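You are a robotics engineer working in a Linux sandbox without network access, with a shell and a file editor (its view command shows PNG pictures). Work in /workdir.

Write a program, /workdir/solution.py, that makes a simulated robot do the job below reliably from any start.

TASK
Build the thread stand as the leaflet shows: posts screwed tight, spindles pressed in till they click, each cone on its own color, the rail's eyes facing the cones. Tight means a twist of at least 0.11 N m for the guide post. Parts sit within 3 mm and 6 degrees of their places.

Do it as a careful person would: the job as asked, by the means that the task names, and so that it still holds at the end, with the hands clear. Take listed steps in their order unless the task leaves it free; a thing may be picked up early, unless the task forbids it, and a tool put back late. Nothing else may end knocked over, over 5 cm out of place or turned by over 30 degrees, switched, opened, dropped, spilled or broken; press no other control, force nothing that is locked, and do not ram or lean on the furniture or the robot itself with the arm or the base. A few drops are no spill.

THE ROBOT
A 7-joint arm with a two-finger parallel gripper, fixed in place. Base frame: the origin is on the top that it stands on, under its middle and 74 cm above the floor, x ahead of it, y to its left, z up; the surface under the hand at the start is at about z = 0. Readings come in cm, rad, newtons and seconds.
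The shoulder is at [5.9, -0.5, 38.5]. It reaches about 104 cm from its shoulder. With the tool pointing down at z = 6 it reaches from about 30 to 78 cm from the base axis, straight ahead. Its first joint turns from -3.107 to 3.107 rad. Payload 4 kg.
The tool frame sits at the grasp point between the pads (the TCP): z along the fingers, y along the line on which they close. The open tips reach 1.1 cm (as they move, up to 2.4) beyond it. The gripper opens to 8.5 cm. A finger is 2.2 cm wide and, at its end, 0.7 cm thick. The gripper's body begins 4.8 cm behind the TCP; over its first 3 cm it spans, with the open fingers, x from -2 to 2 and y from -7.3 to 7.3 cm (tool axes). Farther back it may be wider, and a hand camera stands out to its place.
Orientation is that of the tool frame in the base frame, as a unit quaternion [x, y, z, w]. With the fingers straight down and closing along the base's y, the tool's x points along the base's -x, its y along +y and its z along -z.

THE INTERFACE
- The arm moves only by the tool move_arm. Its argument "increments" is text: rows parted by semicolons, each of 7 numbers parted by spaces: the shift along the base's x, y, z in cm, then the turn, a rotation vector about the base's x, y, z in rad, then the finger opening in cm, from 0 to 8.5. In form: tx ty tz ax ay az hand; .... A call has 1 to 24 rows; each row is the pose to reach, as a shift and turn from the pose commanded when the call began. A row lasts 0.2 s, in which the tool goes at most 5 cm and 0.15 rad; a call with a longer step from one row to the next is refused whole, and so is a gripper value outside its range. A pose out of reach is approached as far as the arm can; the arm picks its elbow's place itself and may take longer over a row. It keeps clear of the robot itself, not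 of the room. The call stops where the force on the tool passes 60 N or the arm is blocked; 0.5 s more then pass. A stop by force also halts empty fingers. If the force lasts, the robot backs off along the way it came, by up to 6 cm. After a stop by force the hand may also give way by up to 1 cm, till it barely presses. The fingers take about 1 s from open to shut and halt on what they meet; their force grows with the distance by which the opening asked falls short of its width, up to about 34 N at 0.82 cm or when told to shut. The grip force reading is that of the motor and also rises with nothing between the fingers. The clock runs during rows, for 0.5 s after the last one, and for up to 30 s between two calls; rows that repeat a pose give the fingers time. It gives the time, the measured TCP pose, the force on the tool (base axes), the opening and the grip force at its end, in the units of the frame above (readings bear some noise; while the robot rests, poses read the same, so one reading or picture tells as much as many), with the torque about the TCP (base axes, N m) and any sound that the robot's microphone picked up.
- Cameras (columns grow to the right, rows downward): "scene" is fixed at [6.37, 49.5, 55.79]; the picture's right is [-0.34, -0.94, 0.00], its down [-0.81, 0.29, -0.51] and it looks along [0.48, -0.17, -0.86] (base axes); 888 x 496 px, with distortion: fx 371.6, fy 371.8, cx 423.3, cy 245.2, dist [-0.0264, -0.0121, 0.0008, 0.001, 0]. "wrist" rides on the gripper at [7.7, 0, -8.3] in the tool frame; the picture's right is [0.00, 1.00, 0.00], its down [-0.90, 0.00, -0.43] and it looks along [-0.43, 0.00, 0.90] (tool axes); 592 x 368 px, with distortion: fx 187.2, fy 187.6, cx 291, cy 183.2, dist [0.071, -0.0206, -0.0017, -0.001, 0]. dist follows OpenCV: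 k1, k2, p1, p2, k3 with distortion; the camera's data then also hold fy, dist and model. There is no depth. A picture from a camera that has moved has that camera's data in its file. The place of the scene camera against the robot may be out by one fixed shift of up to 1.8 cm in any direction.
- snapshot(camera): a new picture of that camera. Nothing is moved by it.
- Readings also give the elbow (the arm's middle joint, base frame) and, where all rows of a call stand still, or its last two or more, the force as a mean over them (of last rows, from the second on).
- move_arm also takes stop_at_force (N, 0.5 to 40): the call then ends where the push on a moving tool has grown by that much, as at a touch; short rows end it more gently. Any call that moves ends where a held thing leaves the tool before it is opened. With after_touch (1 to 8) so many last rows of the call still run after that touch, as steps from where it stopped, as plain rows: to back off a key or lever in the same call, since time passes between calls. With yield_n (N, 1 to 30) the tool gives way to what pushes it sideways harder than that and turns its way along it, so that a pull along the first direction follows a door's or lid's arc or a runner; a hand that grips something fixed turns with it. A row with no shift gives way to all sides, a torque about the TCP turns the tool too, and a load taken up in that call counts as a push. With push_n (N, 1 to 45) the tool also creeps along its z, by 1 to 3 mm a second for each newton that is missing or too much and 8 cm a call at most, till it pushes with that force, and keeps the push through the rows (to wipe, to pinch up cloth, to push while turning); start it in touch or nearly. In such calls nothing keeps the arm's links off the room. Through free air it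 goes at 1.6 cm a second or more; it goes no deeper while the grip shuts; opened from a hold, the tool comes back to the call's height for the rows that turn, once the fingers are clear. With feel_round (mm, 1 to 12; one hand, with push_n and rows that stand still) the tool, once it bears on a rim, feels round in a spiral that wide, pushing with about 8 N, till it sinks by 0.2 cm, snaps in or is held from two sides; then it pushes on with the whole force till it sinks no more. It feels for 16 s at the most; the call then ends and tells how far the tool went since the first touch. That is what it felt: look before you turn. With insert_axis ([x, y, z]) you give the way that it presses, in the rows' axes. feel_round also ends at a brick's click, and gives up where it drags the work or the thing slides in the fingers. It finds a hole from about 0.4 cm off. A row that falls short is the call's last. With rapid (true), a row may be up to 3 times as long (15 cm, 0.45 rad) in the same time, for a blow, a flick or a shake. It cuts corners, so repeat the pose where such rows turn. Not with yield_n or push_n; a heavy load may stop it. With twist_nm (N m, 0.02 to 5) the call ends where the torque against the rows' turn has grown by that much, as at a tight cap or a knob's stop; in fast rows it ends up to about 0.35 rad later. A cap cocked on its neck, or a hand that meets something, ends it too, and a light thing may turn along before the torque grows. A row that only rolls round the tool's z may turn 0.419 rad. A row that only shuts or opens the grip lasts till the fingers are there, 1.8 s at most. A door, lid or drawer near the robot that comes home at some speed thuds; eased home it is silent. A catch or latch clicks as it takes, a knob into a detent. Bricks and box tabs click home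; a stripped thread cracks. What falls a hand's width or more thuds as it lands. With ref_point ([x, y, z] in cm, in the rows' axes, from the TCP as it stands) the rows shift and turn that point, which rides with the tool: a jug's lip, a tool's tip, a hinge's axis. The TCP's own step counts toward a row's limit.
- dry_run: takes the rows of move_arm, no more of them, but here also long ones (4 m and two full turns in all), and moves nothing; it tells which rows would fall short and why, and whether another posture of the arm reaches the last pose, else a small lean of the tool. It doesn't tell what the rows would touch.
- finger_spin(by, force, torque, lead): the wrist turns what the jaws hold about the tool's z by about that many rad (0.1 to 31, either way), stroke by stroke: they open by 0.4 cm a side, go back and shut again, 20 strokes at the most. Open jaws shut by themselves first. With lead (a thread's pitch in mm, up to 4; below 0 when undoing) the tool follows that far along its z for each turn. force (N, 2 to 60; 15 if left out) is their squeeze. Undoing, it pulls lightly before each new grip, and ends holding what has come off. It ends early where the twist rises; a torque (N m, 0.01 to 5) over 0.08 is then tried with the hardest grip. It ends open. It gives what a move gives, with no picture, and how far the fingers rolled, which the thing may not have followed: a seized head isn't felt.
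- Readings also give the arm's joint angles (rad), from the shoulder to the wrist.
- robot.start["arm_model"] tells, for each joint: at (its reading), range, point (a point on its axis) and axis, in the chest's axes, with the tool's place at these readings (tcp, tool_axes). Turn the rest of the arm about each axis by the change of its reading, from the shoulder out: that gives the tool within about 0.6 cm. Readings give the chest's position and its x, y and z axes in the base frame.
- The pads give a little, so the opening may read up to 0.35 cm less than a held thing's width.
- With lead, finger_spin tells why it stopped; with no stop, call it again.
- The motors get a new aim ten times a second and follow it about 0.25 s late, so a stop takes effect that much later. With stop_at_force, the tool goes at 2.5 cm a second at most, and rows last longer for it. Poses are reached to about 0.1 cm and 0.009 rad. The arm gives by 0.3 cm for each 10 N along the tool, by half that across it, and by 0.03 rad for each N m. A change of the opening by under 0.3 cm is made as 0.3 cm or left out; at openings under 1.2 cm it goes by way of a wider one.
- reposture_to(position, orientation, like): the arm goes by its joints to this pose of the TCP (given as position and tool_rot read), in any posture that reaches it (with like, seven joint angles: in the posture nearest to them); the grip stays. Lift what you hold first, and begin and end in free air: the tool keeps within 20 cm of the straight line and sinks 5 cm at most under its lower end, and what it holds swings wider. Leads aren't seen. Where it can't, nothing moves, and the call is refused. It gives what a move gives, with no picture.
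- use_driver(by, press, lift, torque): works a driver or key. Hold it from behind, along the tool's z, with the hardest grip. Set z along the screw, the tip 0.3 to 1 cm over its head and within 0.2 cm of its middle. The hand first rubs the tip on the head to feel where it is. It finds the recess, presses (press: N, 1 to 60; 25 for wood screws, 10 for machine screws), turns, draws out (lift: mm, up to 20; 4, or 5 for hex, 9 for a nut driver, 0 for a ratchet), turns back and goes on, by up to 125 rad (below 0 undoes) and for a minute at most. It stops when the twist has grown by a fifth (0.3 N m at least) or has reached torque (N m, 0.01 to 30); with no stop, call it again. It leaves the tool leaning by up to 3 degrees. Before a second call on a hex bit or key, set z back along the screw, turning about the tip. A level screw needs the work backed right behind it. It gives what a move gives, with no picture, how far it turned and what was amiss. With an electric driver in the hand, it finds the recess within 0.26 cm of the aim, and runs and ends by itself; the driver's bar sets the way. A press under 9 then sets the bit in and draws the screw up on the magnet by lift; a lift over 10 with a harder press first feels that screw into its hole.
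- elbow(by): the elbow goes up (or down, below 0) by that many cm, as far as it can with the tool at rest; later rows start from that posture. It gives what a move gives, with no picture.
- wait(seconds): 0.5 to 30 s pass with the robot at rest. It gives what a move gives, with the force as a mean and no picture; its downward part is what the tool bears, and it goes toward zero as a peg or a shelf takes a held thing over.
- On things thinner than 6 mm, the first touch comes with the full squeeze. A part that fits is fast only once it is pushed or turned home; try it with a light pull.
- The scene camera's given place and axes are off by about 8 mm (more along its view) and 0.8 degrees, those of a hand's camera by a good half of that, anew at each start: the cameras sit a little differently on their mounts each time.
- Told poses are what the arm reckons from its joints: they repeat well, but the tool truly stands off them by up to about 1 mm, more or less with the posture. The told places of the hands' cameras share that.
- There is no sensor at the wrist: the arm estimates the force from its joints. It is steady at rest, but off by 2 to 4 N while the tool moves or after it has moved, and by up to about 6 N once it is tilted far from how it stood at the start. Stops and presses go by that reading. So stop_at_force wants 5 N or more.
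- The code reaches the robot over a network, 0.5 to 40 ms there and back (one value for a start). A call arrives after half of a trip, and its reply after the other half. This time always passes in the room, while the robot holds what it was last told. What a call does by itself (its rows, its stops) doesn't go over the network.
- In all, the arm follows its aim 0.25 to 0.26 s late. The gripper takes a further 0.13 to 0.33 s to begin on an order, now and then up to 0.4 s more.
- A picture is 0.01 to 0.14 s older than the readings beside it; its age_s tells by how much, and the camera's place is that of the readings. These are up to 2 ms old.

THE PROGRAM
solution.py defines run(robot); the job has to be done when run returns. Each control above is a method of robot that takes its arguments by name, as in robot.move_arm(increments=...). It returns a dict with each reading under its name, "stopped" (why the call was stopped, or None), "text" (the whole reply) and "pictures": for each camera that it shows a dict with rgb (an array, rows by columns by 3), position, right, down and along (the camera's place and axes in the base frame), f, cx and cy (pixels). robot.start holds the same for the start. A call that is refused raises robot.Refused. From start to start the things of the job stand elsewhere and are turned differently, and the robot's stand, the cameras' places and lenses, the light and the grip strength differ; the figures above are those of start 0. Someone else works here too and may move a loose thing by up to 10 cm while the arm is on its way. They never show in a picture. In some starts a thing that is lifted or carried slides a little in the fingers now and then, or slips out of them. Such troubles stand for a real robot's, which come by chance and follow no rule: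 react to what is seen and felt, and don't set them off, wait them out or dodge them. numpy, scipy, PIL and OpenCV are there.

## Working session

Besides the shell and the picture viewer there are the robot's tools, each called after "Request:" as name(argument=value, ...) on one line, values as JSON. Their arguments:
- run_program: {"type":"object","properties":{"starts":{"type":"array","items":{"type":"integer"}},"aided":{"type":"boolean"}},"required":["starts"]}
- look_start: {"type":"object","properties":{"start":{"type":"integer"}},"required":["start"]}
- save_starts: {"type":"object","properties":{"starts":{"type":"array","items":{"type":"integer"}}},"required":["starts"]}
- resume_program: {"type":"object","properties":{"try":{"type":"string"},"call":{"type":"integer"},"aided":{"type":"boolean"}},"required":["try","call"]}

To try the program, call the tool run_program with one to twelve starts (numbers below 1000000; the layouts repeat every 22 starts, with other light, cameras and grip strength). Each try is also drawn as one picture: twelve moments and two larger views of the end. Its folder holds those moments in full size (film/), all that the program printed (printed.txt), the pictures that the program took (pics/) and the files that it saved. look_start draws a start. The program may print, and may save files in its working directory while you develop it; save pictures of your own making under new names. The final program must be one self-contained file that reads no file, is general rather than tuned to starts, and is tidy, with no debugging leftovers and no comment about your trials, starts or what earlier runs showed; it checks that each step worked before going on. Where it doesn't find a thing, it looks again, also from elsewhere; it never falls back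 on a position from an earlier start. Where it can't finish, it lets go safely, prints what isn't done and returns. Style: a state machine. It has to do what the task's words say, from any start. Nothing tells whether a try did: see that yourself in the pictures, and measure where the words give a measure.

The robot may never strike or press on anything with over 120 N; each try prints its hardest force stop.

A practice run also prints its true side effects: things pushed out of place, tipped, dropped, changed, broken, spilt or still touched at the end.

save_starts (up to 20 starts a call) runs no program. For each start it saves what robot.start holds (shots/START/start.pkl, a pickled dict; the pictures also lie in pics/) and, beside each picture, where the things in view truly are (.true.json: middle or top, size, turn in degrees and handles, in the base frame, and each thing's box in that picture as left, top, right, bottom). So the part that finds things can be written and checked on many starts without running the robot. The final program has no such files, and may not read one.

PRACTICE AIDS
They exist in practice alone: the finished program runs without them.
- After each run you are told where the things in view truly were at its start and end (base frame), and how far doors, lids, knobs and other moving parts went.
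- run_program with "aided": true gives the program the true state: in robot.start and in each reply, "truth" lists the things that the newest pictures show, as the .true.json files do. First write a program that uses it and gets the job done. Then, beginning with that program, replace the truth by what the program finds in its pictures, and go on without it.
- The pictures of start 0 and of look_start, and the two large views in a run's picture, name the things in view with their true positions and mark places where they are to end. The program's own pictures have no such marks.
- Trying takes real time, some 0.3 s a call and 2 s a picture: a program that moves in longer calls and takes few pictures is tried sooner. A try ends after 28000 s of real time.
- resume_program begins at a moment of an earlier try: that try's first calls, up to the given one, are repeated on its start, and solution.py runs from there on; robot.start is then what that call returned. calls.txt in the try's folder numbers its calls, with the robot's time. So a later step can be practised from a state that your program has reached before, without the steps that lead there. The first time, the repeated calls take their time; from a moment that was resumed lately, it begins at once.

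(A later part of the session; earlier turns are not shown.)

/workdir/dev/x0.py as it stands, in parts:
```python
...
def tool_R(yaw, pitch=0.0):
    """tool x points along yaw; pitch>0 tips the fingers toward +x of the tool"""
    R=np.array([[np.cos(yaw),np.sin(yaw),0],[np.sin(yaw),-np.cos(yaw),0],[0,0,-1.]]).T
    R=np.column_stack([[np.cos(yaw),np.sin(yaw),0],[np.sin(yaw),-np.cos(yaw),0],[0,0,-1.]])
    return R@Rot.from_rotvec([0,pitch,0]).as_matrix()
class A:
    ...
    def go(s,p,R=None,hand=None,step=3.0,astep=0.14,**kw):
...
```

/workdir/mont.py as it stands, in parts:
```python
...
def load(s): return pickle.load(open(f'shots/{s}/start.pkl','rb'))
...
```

Request:
run_program(starts=[5], aided=true)

```text
start 5: the program ran to its end; ended at 16 s after 13 calls; force stops 0; side effects: none; picture: runs/004_start5/film.png
truly, at the start (base frame, cm): thread stand base middle [40.4, 43.0, 3.2], turned 135.0 degrees; quilting cone middle [21.9, 84.9, 6.0], turned -129.0 degrees; quilting cone middle [19.2, 48.0, 6.0], turned 109.0 degrees; quilting cone middle [36.1, 72.3, 6.0], turned -151.0 degrees; thread guide rail middle [51.8, 54.2, 2.0], turned 135.0 degrees; round pincushion middle [44.6, 70.8, 3.4], turned 144.0 degrees; cone spindle middle [65.4, 32.6, 5.6], turned -45.0 degrees; cone spindle middle [60.1, 27.3, 5.6], turned -45.0 degrees; cone spindle middle [54.7, 22.0, 5.6], turned -45.0 degrees; guide post middle [67.5, 22.0, 9.3], turned -45.0 degrees; guide post middle [61.0, 15.6, 9.3], turned -45.0 degrees; thread stand leaflet middle [14.4, 28.8, 13.3], turned 129.0 degrees
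truly, at the end (base frame, cm): thread stand base middle [40.4, 43.0, 3.2], turned 135.0 degrees; quilting cone middle [21.9, 84.9, 6.0], turned -129.0 degrees; quilting cone middle [19.2, 48.0, 6.0], turned 109.0 degrees; quilting cone middle [36.1, 72.3, 6.0], turned -151.0 degrees; thread guide rail middle [51.8, 54.2, 2.0], turned 135.0 degrees; round pincushion middle [44.6, 70.8, 3.4], turned 144.0 degrees; cone spindle middle [65.4, 32.6, 5.6], turned -45.0 degrees; cone spindle middle [60.1, 27.3, 5.6], turned -45.0 degrees; cone spindle middle [54.7, 22.0, 5.6], turned -45.0 degrees; guide post middle [67.5, 22.0, 9.3], turned -45.0 degrees; guide post middle [61.0, 15.6, 9.3], turned -45.0 degrees; thread stand leaflet middle [14.4, 28.8, 13.3], turned 129.0 degrees; thread stand project board middle [43.6, 46.2, 1.4], turned 135.0 degrees
, 9.7]}, {'name': 'cone spindle', 'centre': [60.1, 27.3, 5.6], 'size': [1.6, 1.6, 8.3], 'yaw': -45.0, 'tilt': 0, 'foot_top_z': [1.4, 9.7]}, {'name': 'cone spindle', 'centre': [54.7, 22.0, 5.6], 'size': [1.6, 1.6, 8.3], 'yaw': -45.0, 'tilt': 0, 'foot_top_z': [1.4, 9.7]}, {'name': 'guide post', 'centre': [67.5, 22.0, 9.3], 'size': [1.8, 1.8, 16.0], 'yaw': -45.0, 'tilt': 0, 'foot_top_z': [1.3, 17.3]}, {'name': 'guide post', 'centre': [61.0, 15.6, 9.3], 'size': [1.8, 1.8, 16.0], 'yaw': -45.0, 'tilt': 0, 'foot_top_z': [1.3, 17.3]}, {'name': 'thread stand leaflet', 'centre': [14.4, 28.8, 13.3], 'size': [42.0, 19.3, 26.5], 'yaw': 129.0, 'tilt': 0, 'foot_top_z': [0.0, 26.5]}]
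go [45 30 34] -> [44.95, 30.12, 34.09] None [0.686, 0.485, 0.047, 1.431, -0.023, 1.225, 2.508] [0.1, -1.8, -1.2] []
time_s: 3.9
position: [44.95, 30.12, 34.09]
tool_rot: [-0.001, 1.0, 0.0, 0.0]
contact_force: [0.1, -1.8, -1.2]
wrist_torque: [0.18, -0.24, -0.2]
grip_width: 8.53
grip_force: 0.0
joint angles: [0.686, 0.485, 0.047, 1.431, -0.023, 1.225, 2.508]
elbow: [21.5, 12.0, 75.7]
joints allow a turn about the tool's z of: [6.283, -1.396]
chest position: [-0.0, -0.02, 38.48]
chest axes: [[1.0, 0.0, 0.0], [0.0, 1.0, 0.0], [0.0, 0.0, 1.0]]
{'stopped': None, 'time_s': 3.9, 'position': [44.95, 30.12, 34.09], 'tool_rot': [-0.001, 1.0, 0.0, 0.0], 'contact_force': [0.1, -1.8, -1.2], 'wrist_torque': [0.18, -0.24, -0.2], 'grip_width': 8.53, 'grip_force': 0.0, 'joint angles': [0.686, 0.485, 0.047, 1.431, -0.023, 1.225, 2.508], 'elbow': [21.5, 12.0, 75.7], "joints allow a turn about the tool's z of": [6.283, -1.396], 'chest position': [-0.0, -0.02, 38.48], 'chest axes': [[1.0, 0.0, 0.0], [0.0, 1.0, 0.0], [0.0, 0.0, 1.0]]}
taken
dict_keys(['stopped', 'text', 'taken', 'truth', 'pictures'])
would fall short: row 1 (row 1: joint 4 at its end (1 is at the shoulder); short by 30.0 cm and 0.0 rad; no clear posture reaches the last pose from here)
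go [40 38 34] -> [40.07, 37.89, 33.9] None [1.012, 0.534, 0.295, 1.37, -0.155, 1.264, 1.213] [1.3, -0.9, 0.8] []
go [38 40 34] -> [38.01, 39.97, 34.02] None [1.234, 0.565, 0.579, 1.374, -0.309, 1.288, 0.154] [1.2, -1.0, -1.0] []
go [30 36 22] -> [30.05, 35.98, 22.02] None [1.25, 0.744, 0.511, 1.524, -0.353, 1.281, 0.159] [1.3, -1.5, 1.1] []
go [36 29 22] -> [35.92, 29.09, 21.98] None [1.094, 0.714, 0.522, 1.59, -0.298, 1.229, 0.318] [0.3, -2.2, -0.5] []
go [20 44 22] -> [20.07, 43.99, 22.01] None [1.454, 0.775, 0.473, 1.44, -0.408, 1.312, -0.079] [0.7, 0.7, -0.6] []
```

```bash
cd /workdir; ls -R runs/004_start5; head -c 600 runs/004_start5/printed.txt; cat runs/004_start5/calls.txt | cut -c1-150; cat > up.py <<'E'
import sys,cv2,numpy as np
# up.py out scale cols file[:x0,y0,x1,y1] ...
out,sc,cols=sys.argv[1],float(sys.argv[2]),int(sys.argv[3]); ims=[]
for a in sys.argv[4:]:
    f,*b=a.split(':'); im=cv2.imread(f)
    if b: x0,y0,x1,y1=map(int,b[0].split(',')); im=im[y0:y1,x0:x1]
    im=cv2.resize(im,None,fx=sc,fy=sc,interpolation=cv2.INTER_CUBIC)
    cv2.putText(im,f.split('/')[-1][:-4],(3,12),0,0.4,(0,0,255),1)
    ims.append(im)
h=max(i.shape[0] for i in ims); w=max(i.shape[1] for i in ims)
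ims=[np.pad(i,((0,h-i.shape[0]),(0,w-i.shape[1]),(0,0))) for i in ims]
while len(ims)%cols: ims.append(ims[0]*0)
cv2.imwrite(out,np.vstack([np.hstack(ims[i:i+cols]) for i in range(0,len(ims),cols)]))
E
P=runs/004_start5/pics; python3 up.py v/a.png 2.5 1 $(ls $P/*wrist.png | tail -3 | head -1)
```

```text
runs/004_start5:
calls.txt
film
film.png
pics
printed.txt
solution.py

runs/004_start5/film:
00_0s.png
01_0s.png
02_7s.png
03_7s.png
04_7s.png
05_13s.png
06_13s.png
07_16s.png
08_16s.png
09_16s.png
10_16s.png
11_16s.png

runs/004_start5/pics:
000_scene.json
000_scene.png
000_wrist.json
000_wrist.png
002_wrist.json
002_wrist.png
007_wrist.json
007_wrist.png
009_wrist.json
009_wrist.png
012_wrist.json
012_wrist.png
014_wrist.json
014_wrist.png
015_scene.json
015_scene.png
/workdir/runs/004_start5 ['.link', 'solution.py', 'printed.txt', 'pics']
['Refused', 'start']
[{'name': 'thread stand base', 'centre': [40.4, 43.0, 3.2], 'size': [33.0, 13.0, 3.8], 'yaw': 135.0, 'tilt': 0, 'foot_top_z': [1.3, 5.1]}, {'name': 'quilting cone', 'centre': [21.9, 84.9, 6.0], 'size': [5.4, 5.1, 9.4], 'yaw': -129.0, 'tilt': 0, 'foot_top_z': [1.3, 10.7]}, {'name': 'quilting cone', 'centre': [19.2, 48.0, 6.0], 'size': [5.4, 5.1, 9.4], 'yaw': 109.0, 'tilt': 0, 'foot_top_z': [1.3, 10.7]}, {'name': 'quilting cone', 'centre': [36.1, 72.3, 6.0], 'size': [5.4, 5.1, 9.4], 'yaw': -151.0, 'tilt1 3.9 s move_arm
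2 3.9 s snapshot
3 3.9 s dry_run
4 7.0 s move_arm
5 9.1 s move_arm
6 9.1 s snapshot
7 10.6 s move_arm
8 10.6 s snapshot
9 12.7 s move_arm
10 12.7 s snapshot
11 15.5 s move_arm
12 15.6 s snapshot
13 15.6 s snapshot
```

View /workdir/v/a.png

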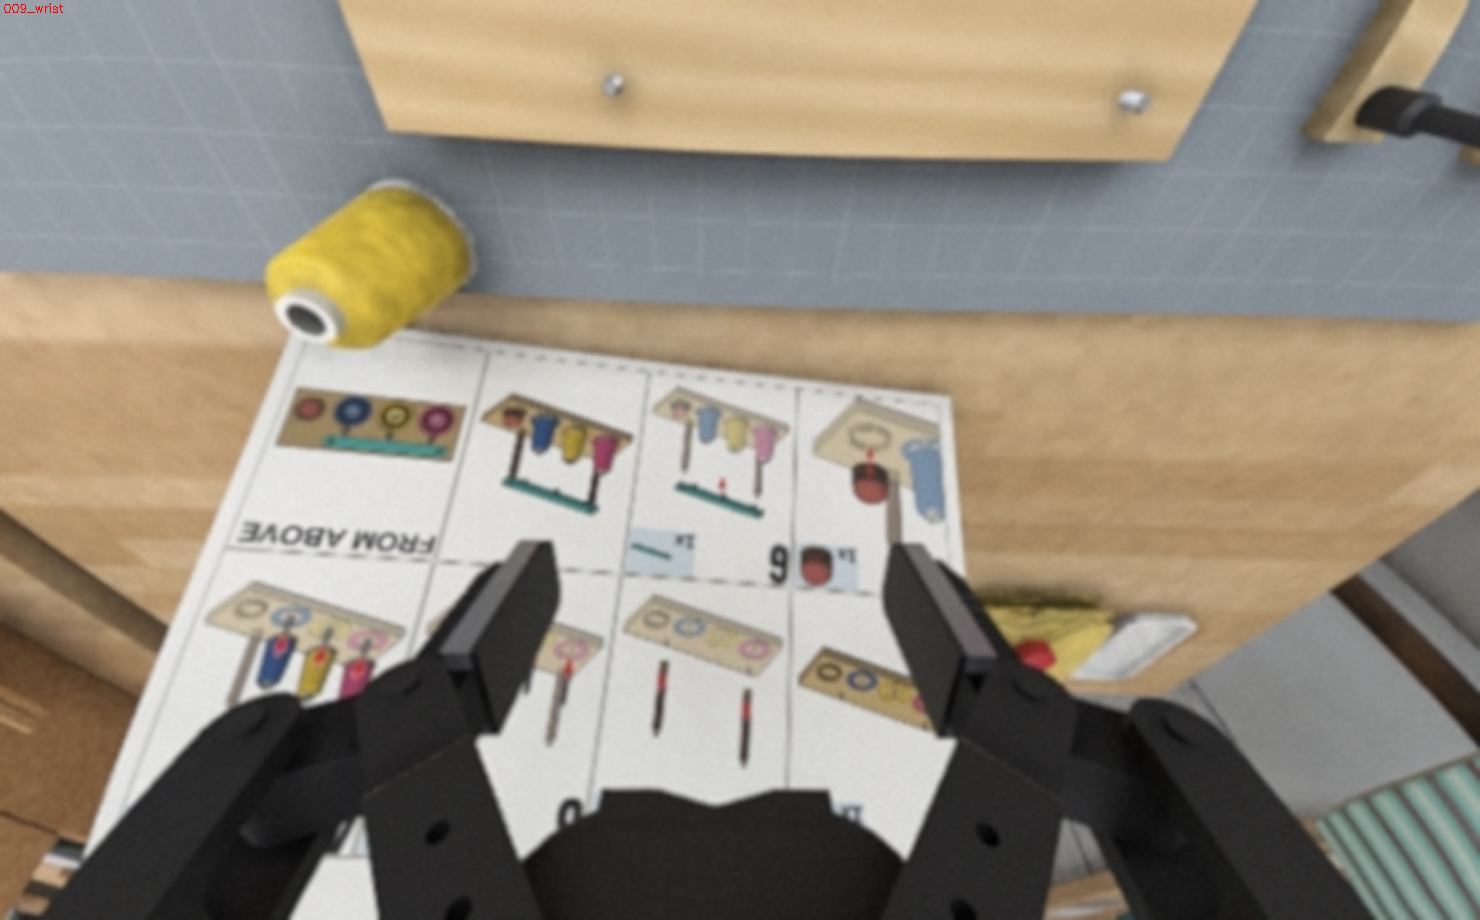

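```bash
cd /workdir; python3 - <<'E'
import cv2,numpy as np
im=cv2.imread('shots/1/pics/000_scene.png')
import pickle
im=pickle.load(open('shots/1/start.pkl','rb'))['pictures']['scene']['rgb'][:,:,::-1]
src=np.float32([[861,14],[915,402],[598,358],[630,108]])
W,H=1500,1000
M=cv2.getPerspectiveTransform(src,np.float32([[0,0],[W,0],[W,H],[0,H]]))
cv2.imwrite('v/a.png',cv2.warpPerspective(im,M,(W,H),flags=cv2.INTER_CUBIC))
E
cat dev/x0.py > solution.py; cat >> solution.py <<'E'
def run(robot):
    a=A(robot)
    D=np.radians
    def look(p,yaw,pitch=0):
        a.go(p,tool_R(D(yaw),D(pitch))); robot.snapshot(camera='wrist')
    look([40,40,30],135)
    # base close
    look([40,45,16],135)
    look([47,39,12],135)
    look([33,53,12],135)
    look([50,52,10],135)
    look([45,58,10],135)
    a.go([48,40,22])
    look([55,32,14],135,0)
    look([55,32,14],135,-35)
    a.go([55,32,24])
    look([60,24,22],135,0)
    look([60,24,22],135,-35)
    look([57,27,19],135,-55)
    a.go([50,35,25],tool_R(D(135),0))
    look([25,46,14],135,0)
    look([26,42,12],135,25)
    a.go([30,50,25],tool_R(D(135),0))
    look([40,60,14],90,20)
E
```

```text
(no output)
```

View /workdir/v/a.png

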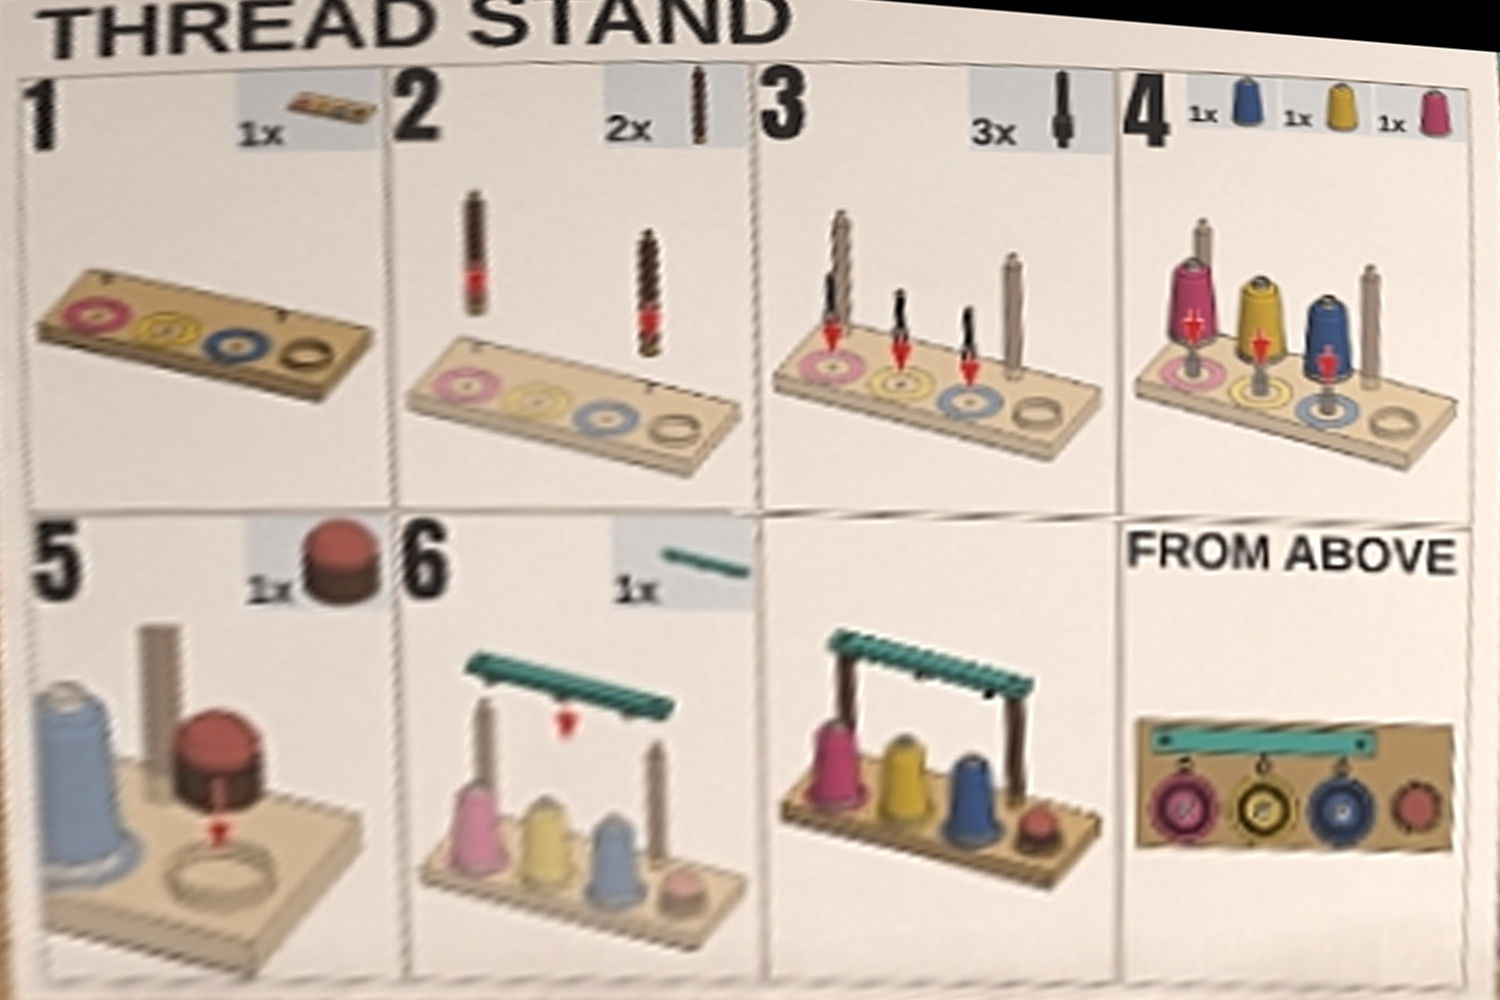

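Request:
run_program(starts=[5])

```text
start 5: the program ran to its end; ended at 34 s after 32 calls; force stops 0; side effects: none; picture: runs/005_start5/film.png
truly, at the start (base frame, cm): thread stand base middle [40.4, 43.0, 3.2], turned 135.0 degrees; quilting cone middle [21.9, 84.9, 6.0], turned -129.0 degrees; quilting cone middle [19.2, 48.0, 6.0], turned 109.0 degrees; quilting cone middle [36.1, 72.3, 6.0], turned -151.0 degrees; thread guide rail middle [51.8, 54.2, 2.0], turned 135.0 degrees; round pincushion middle [44.6, 70.8, 3.4], turned 144.0 degrees; cone spindle middle [65.4, 32.6, 5.6], turned -45.0 degrees; cone spindle middle [60.1, 27.3, 5.6], turned -45.0 degrees; cone spindle middle [54.7, 22.0, 5.6], turned -45.0 degrees; guide post middle [67.5, 22.0, 9.3], turned -45.0 degrees; guide post middle [61.0, 15.6, 9.3], turned -45.0 degrees; thread stand leaflet middle [14.4, 28.8, 13.3], turned 129.0 degrees
truly, at the end (base frame, cm): thread stand base middle [40.4, 43.0, 3.2], turned 135.0 degrees; quilting cone middle [21.9, 84.9, 6.0], turned -129.0 degrees; quilting cone middle [19.2, 48.0, 6.0], turned 109.0 degrees; quilting cone middle [36.1, 72.3, 6.0], turned -151.0 degrees; thread guide rail middle [51.8, 54.2, 2.0], turned 135.0 degrees; round pincushion middle [44.6, 70.8, 3.4], turned 144.0 degrees; cone spindle middle [65.4, 32.6, 5.6], turned -45.0 degrees; cone spindle middle [60.1, 27.3, 5.6], turned -45.0 degrees; cone spindle middle [54.7, 22.0, 5.6], turned -45.0 degrees; guide post middle [67.5, 22.0, 9.3], turned -45.0 degrees; guide post middle [61.0, 15.6, 9.3], turned -45.0 degrees; thread stand project board middle [43.6, 46.2, 1.4], turned 135.0 degrees; thread stand leaflet middle [14.4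, 28.8, 13.3], turned 129.0 degrees
go [40 40 30] -> [39.93, 40.06, 30.08] None [0.956, 0.595, 0.152, 1.381, -0.091, 1.175, 1.564] [1.1, -2.2, -1.1] []
go [40 45 16] -> [40.11, 44.93, 15.97] None [0.991, 0.852, 0.131, 1.384, -0.124, 0.916, 1.529] [-1.1, -0.9, 0.3] []
go [47 39 12] -> [47.03, 38.95, 12.0] None [0.813, 0.915, 0.101, 1.398, -0.108, 0.836, 1.676] [0.0, -0.6, -0.2] []
go [33 53 12] -> [32.89, 53.12, 11.98] None [1.175, 0.97, 0.147, 1.267, -0.152, 0.913, 1.36] [0.5, -0.8, -1.6] []
go [50 52 10] -> [50.06, 51.97, 10.03] None [0.908, 1.204, 0.138, 0.778, -0.147, 1.166, 1.559] [0.2, -3.4, -1.0] []
go [45 58 10] -> [45.03, 57.95, 10.01] None [1.019, 1.265, 0.147, 0.637, -0.14, 1.248, 1.419] [0.3, -2.4, -0.1] []
go [48 40 22] -> [47.96, 40.01, 22.0] None [0.831, 0.799, 0.133, 1.265, -0.103, 1.08, 1.66] [-0.5, -0.8, -0.3] []
go [55 32 14] -> [55.07, 32.01, 13.98] None [0.639, 0.923, 0.119, 1.297, -0.113, 0.93, 1.861] [-1.0, -0.4, -1.2] []
go [55 32 14] -> [54.94, 31.99, 14.05] None [1.161, 1.037, 0.531, 1.381, 0.209, 0.848, 1.351] [-0.4, -0.3, 0.1] []
go [55 32 24] -> [54.97, 32.07, 23.83] None [1.166, 0.883, 0.548, 1.332, 0.229, 1.021, 1.436] [-0.6, 0.6, 0.9] []
go [60 24 22] -> [60.09, 23.92, 22.09] None [0.508, 0.824, 0.19, 1.216, -0.159, 1.11, 2.053] [-0.4, -1.4, -0.9] []
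go [60 24 22] -> [60.0, 24.05, 21.96] None [1.044, 0.881, 0.592, 1.438, 0.215, 0.845, 1.559] [-0.6, 0.0, -0.5] []
go [57 27 19] -> [56.96, 27.01, 19.06] None [1.349, 1.136, 0.785, 1.457, 0.339, 0.862, 1.215] [-0.2, -1.9, 2.3] []
go [50 35 25] -> [49.96, 34.97, 24.96] None [0.812, 0.73, 0.257, 1.316, -0.185, 1.115, 1.822] [0.3, 0.0, -3.6] []
go [25 46 14] -> [25.0, 45.99, 13.97] None [1.316, 0.775, 0.227, 1.665, -0.243, 0.733, 1.384] [2.1, -1.3, 0.2] []
go [26 42 12] -> [26.0, 42.1, 12.07] None [0.661, 0.812, -0.265, 1.88, -0.529, 0.499, 1.986] [-1.1, -2.8, -1.0] []
go [30 50 25] -> [30.06, 49.9, 24.95] None [1.223, 0.712, 0.185, 1.342, -0.131, 1.1, 1.328] [0.2, -2.4, -0.7] []
go [40 60 14] -> [39.95, 60.0, 14.13] None [1.052, 0.976, 0.175, 1.246, -0.546, 0.702, 0.981] [-0.7, -2.2, -2.1] []
```

```bash
cd /workdir; P=runs/005_start5/pics; F=($(ls $P/*wrist.png | tail -n +2)); echo ${F[@]}; python3 up.py v/a.png 1.5 2 ${F[@]:0:6}; python3 up.py v/b.png 1.5 2 ${F[@]:6:8}
```

```text
runs/005_start5/pics/002_wrist.png runs/005_start5/pics/005_wrist.png runs/005_start5/pics/007_wrist.png runs/005_start5/pics/009_wrist.png runs/005_start5/pics/012_wrist.png runs/005_start5/pics/014_wrist.png runs/005_start5/pics/017_wrist.png runs/005_start5/pics/020_wrist.png runs/005_start5/pics/023_wrist.png runs/005_start5/pics/026_wrist.png runs/005_start5/pics/028_wrist.png runs/005_start5/pics/032_wrist.png runs/005_start5/pics/034_wrist.png runs/005_start5/pics/038_wrist.png
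```

View /workdir/v/a.png

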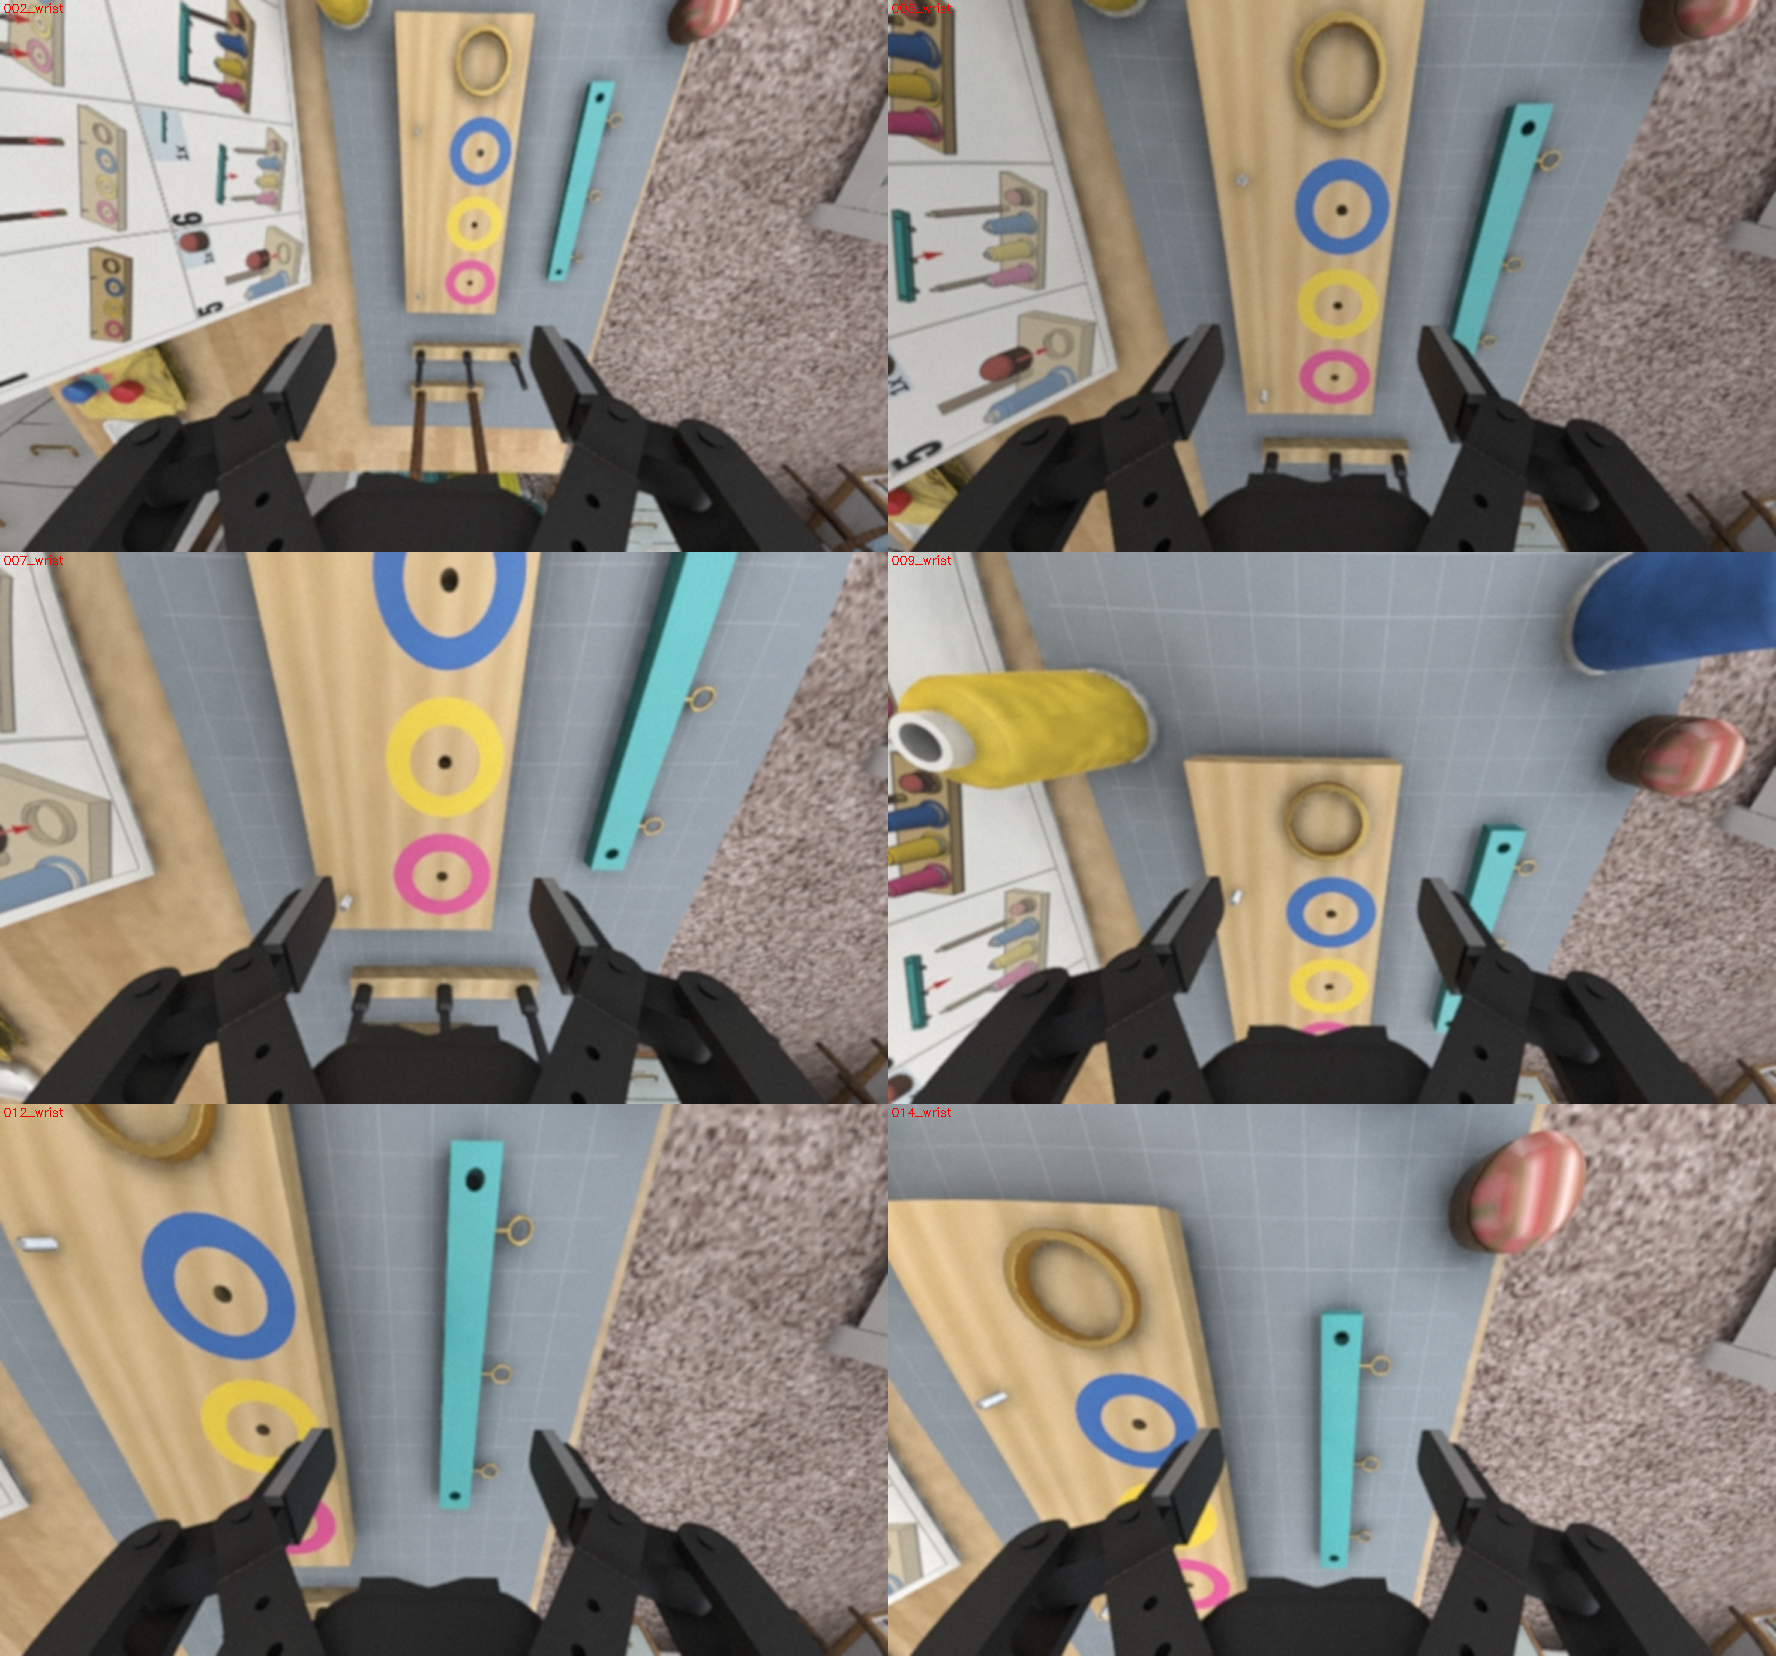

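View /workdir/v/b.png

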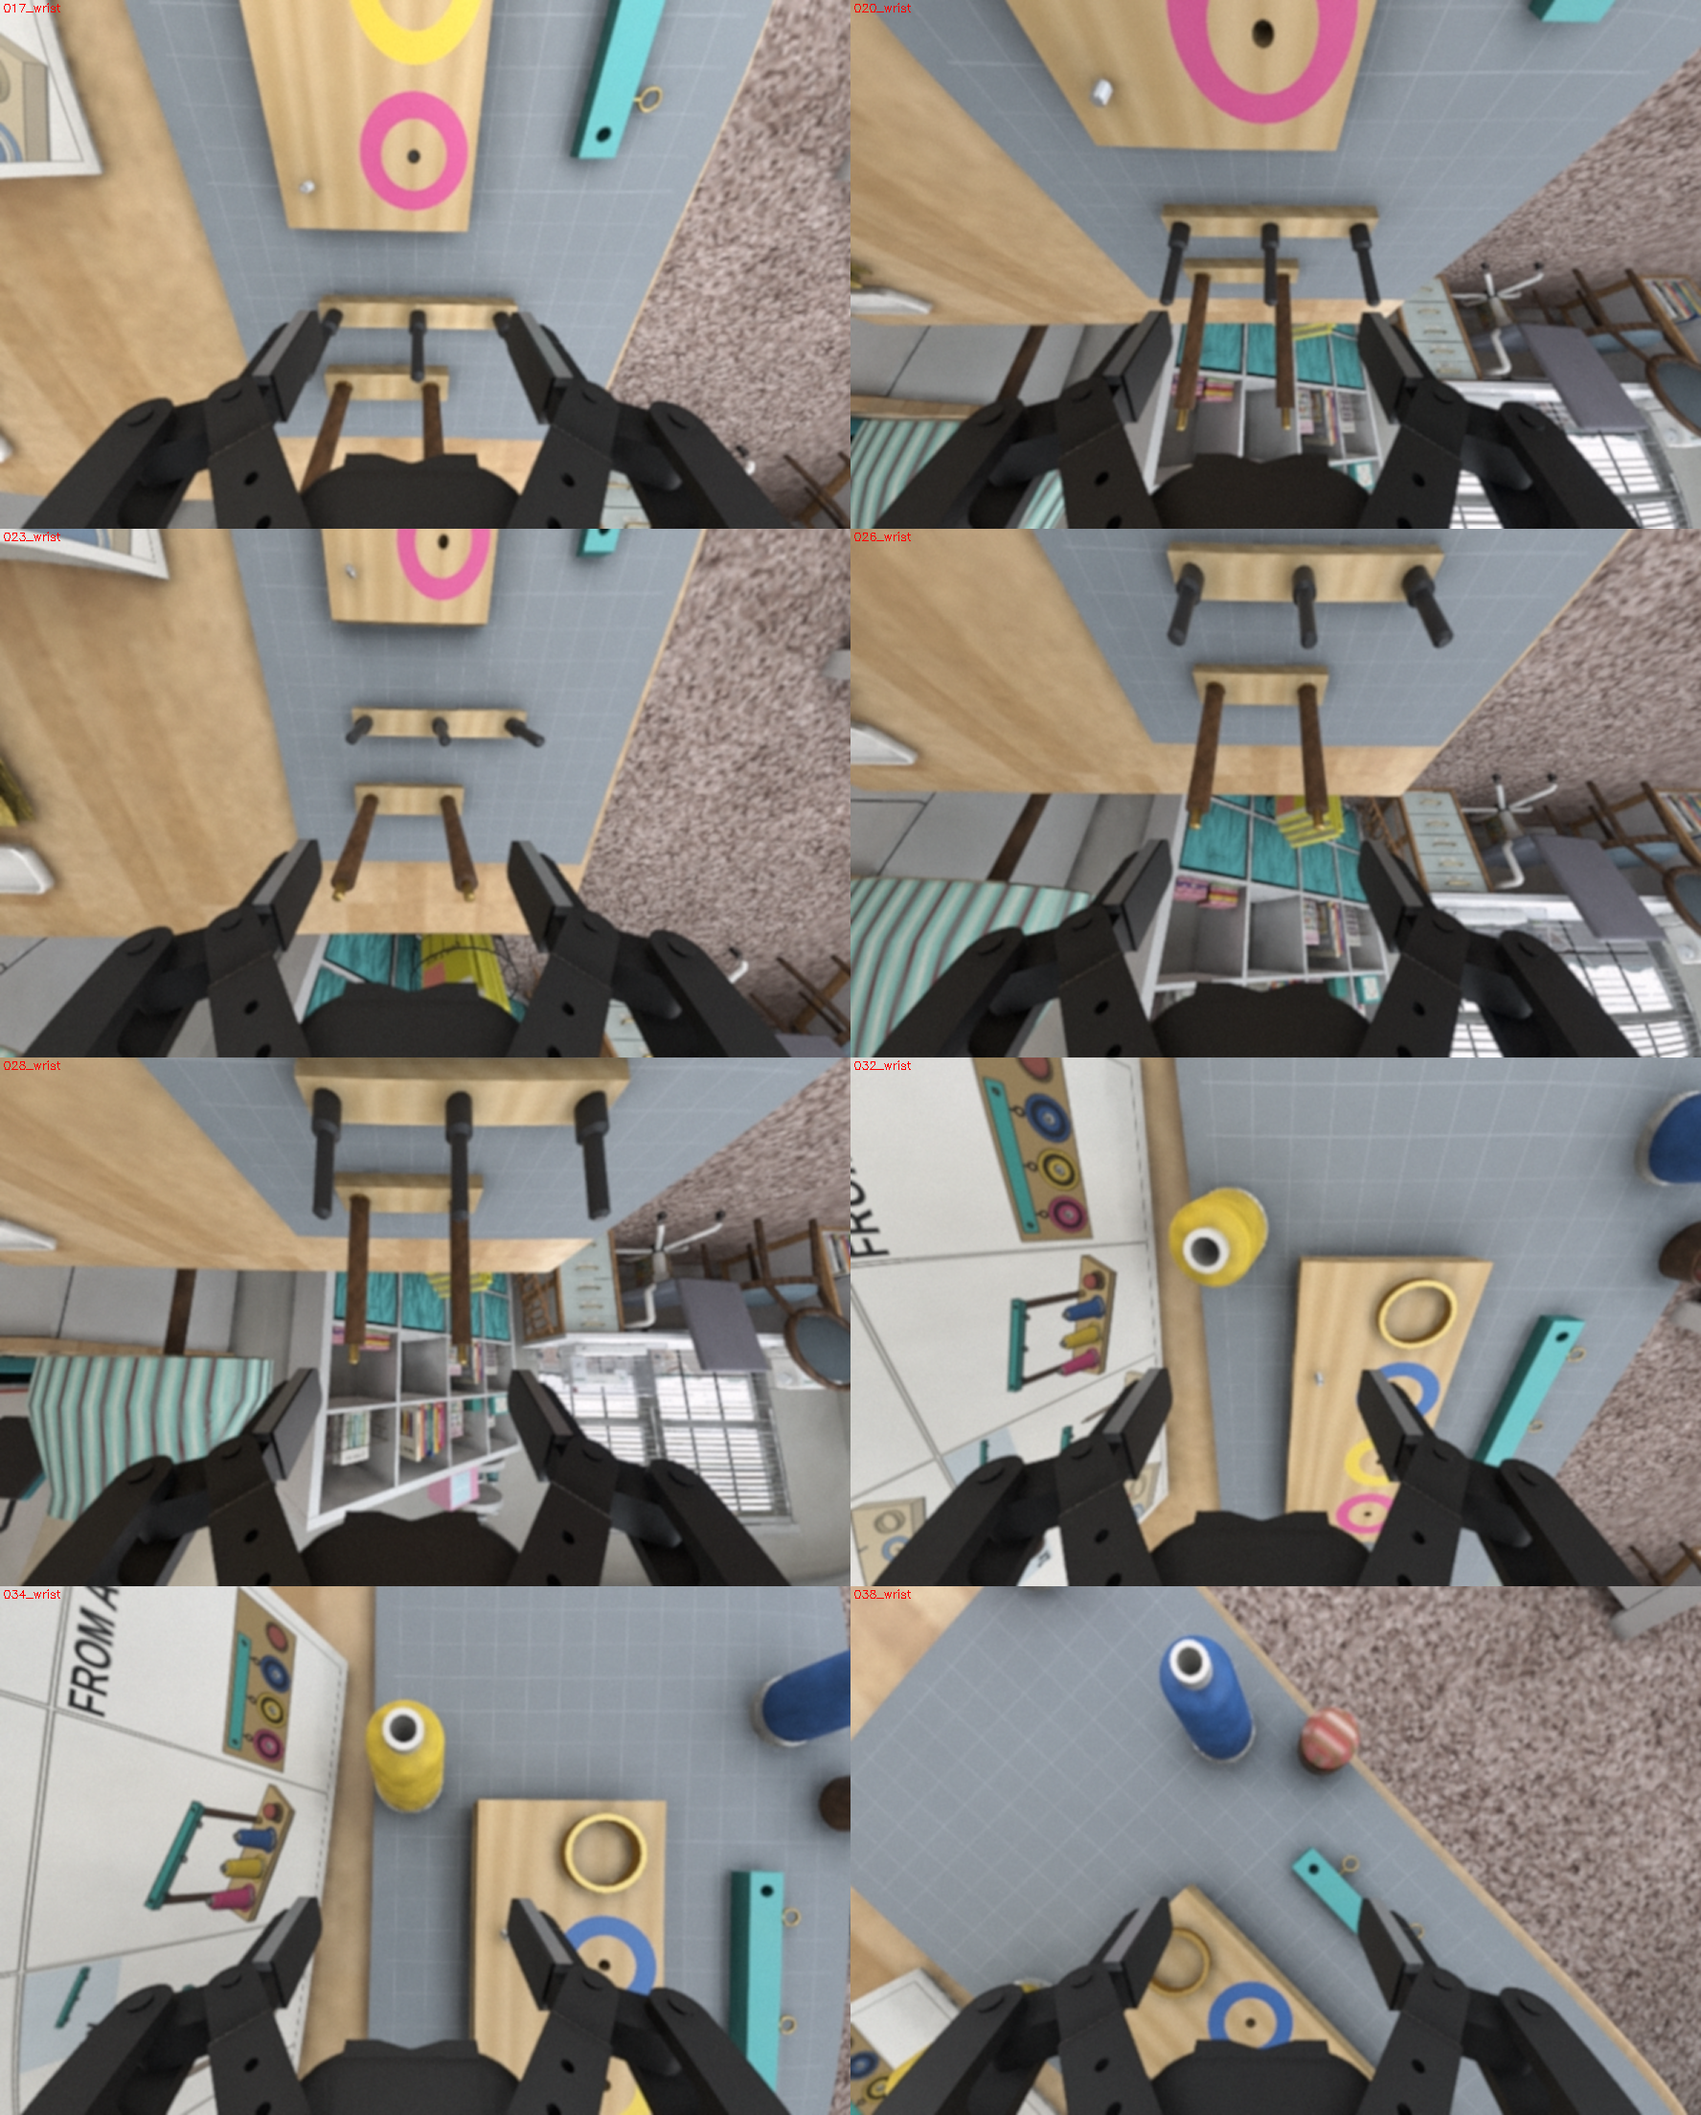

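```bash
cd /workdir; python3 - <<'E'
import pickle,numpy as np,cv2
ims=[]
for s in range(40):
    d=pickle.load(open(f'shots/{s}/start.pkl','rb')); w=d['pictures']['wrist']
    if s<12: print(s,w['f'],w['fy'],w['cx'],w['cy'],w['dist'],np.round(w['position']-np.array(d['position']),2),w['along'])
    im=cv2.resize(w['rgb'][:,:,::-1],None,fx=.42,fy=.42,interpolation=cv2.INTER_AREA); cv2.putText(im,str(s),(3,12),0,.45,(0,0,255),1); ims.append(im)
cv2.imwrite('v/a.png',np.vstack([np.hstack(ims[i:i+6]) for i in range(0,36,6)]))
E
```

```text
0 187.2 187.6 291.0 183.2 [ 0.071  -0.0206 -0.0017 -0.001   0.    ] [-7.76 -0.09  8.28] [ 0.4284  0.0018 -0.9036]
1 187.2 187.6 291.0 183.2 [ 0.071  -0.0206 -0.0017 -0.001   0.    ] [-7.73 -0.08  8.25] [ 4.315e-01 -8.000e-04 -9.021e-01]
2 187.2 187.6 291.0 183.2 [ 0.071  -0.0206 -0.0017 -0.001   0.    ] [-7.74 -0.08  8.25] [ 0.4285 -0.0014 -0.9036]
3 187.2 187.6 291.0 183.2 [ 0.071  -0.0206 -0.0017 -0.001   0.    ] [-7.71 -0.08  8.27] [ 4.299e-01  4.000e-04 -9.028e-01]
4 187.2 187.6 291.0 183.2 [ 0.071  -0.0206 -0.0017 -0.001   0.    ] [-7.78 -0.01  8.3 ] [ 4.291e-01  9.000e-04 -9.032e-01]
5 187.2 187.6 291.0 183.2 [ 0.071  -0.0206 -0.0017 -0.001   0.    ] [-7.59  0.04  8.26] [ 0.4315  0.0021 -0.9021]
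6 187.2 187.6 291.0 183.2 [ 0.071  -0.0206 -0.0017 -0.001   0.    ] [-7.66  0.06  8.25] [ 4.320e-01  9.000e-04 -9.018e-01]
7 187.2 187.6 291.0 183.2 [ 0.071  -0.0206 -0.0017 -0.001   0.    ] [-7.76 -0.08  8.23] [ 4.311e-01 -9.000e-04 -9.023e-01]
8 187.2 187.6 291.0 183.2 [ 0.071  -0.0206 -0.0017 -0.001   0.    ] [-7.63  0.04  8.29] [ 0.4314 -0.0018 -0.9022]
9 187.2 187.6 291.0 183.2 [ 0.071  -0.0206 -0.0017 -0.001   0.    ] [-7.64 -0.02  8.27] [ 0.4315  0.0018 -0.9022]
10 187.2 187.6 291.0 183.2 [ 0.071  -0.0206 -0.0017 -0.001   0.    ] [-7.78 -0.02  8.22] [ 4.321e-01  7.000e-04 -9.018e-01]
11 187.2 187.6 291.0 183.2 [ 0.071  -0.0206 -0.0017 -0.001   0.    ] [-7.81  0.06  8.28] [ 0.4299  0.0014 -0.9029]
```

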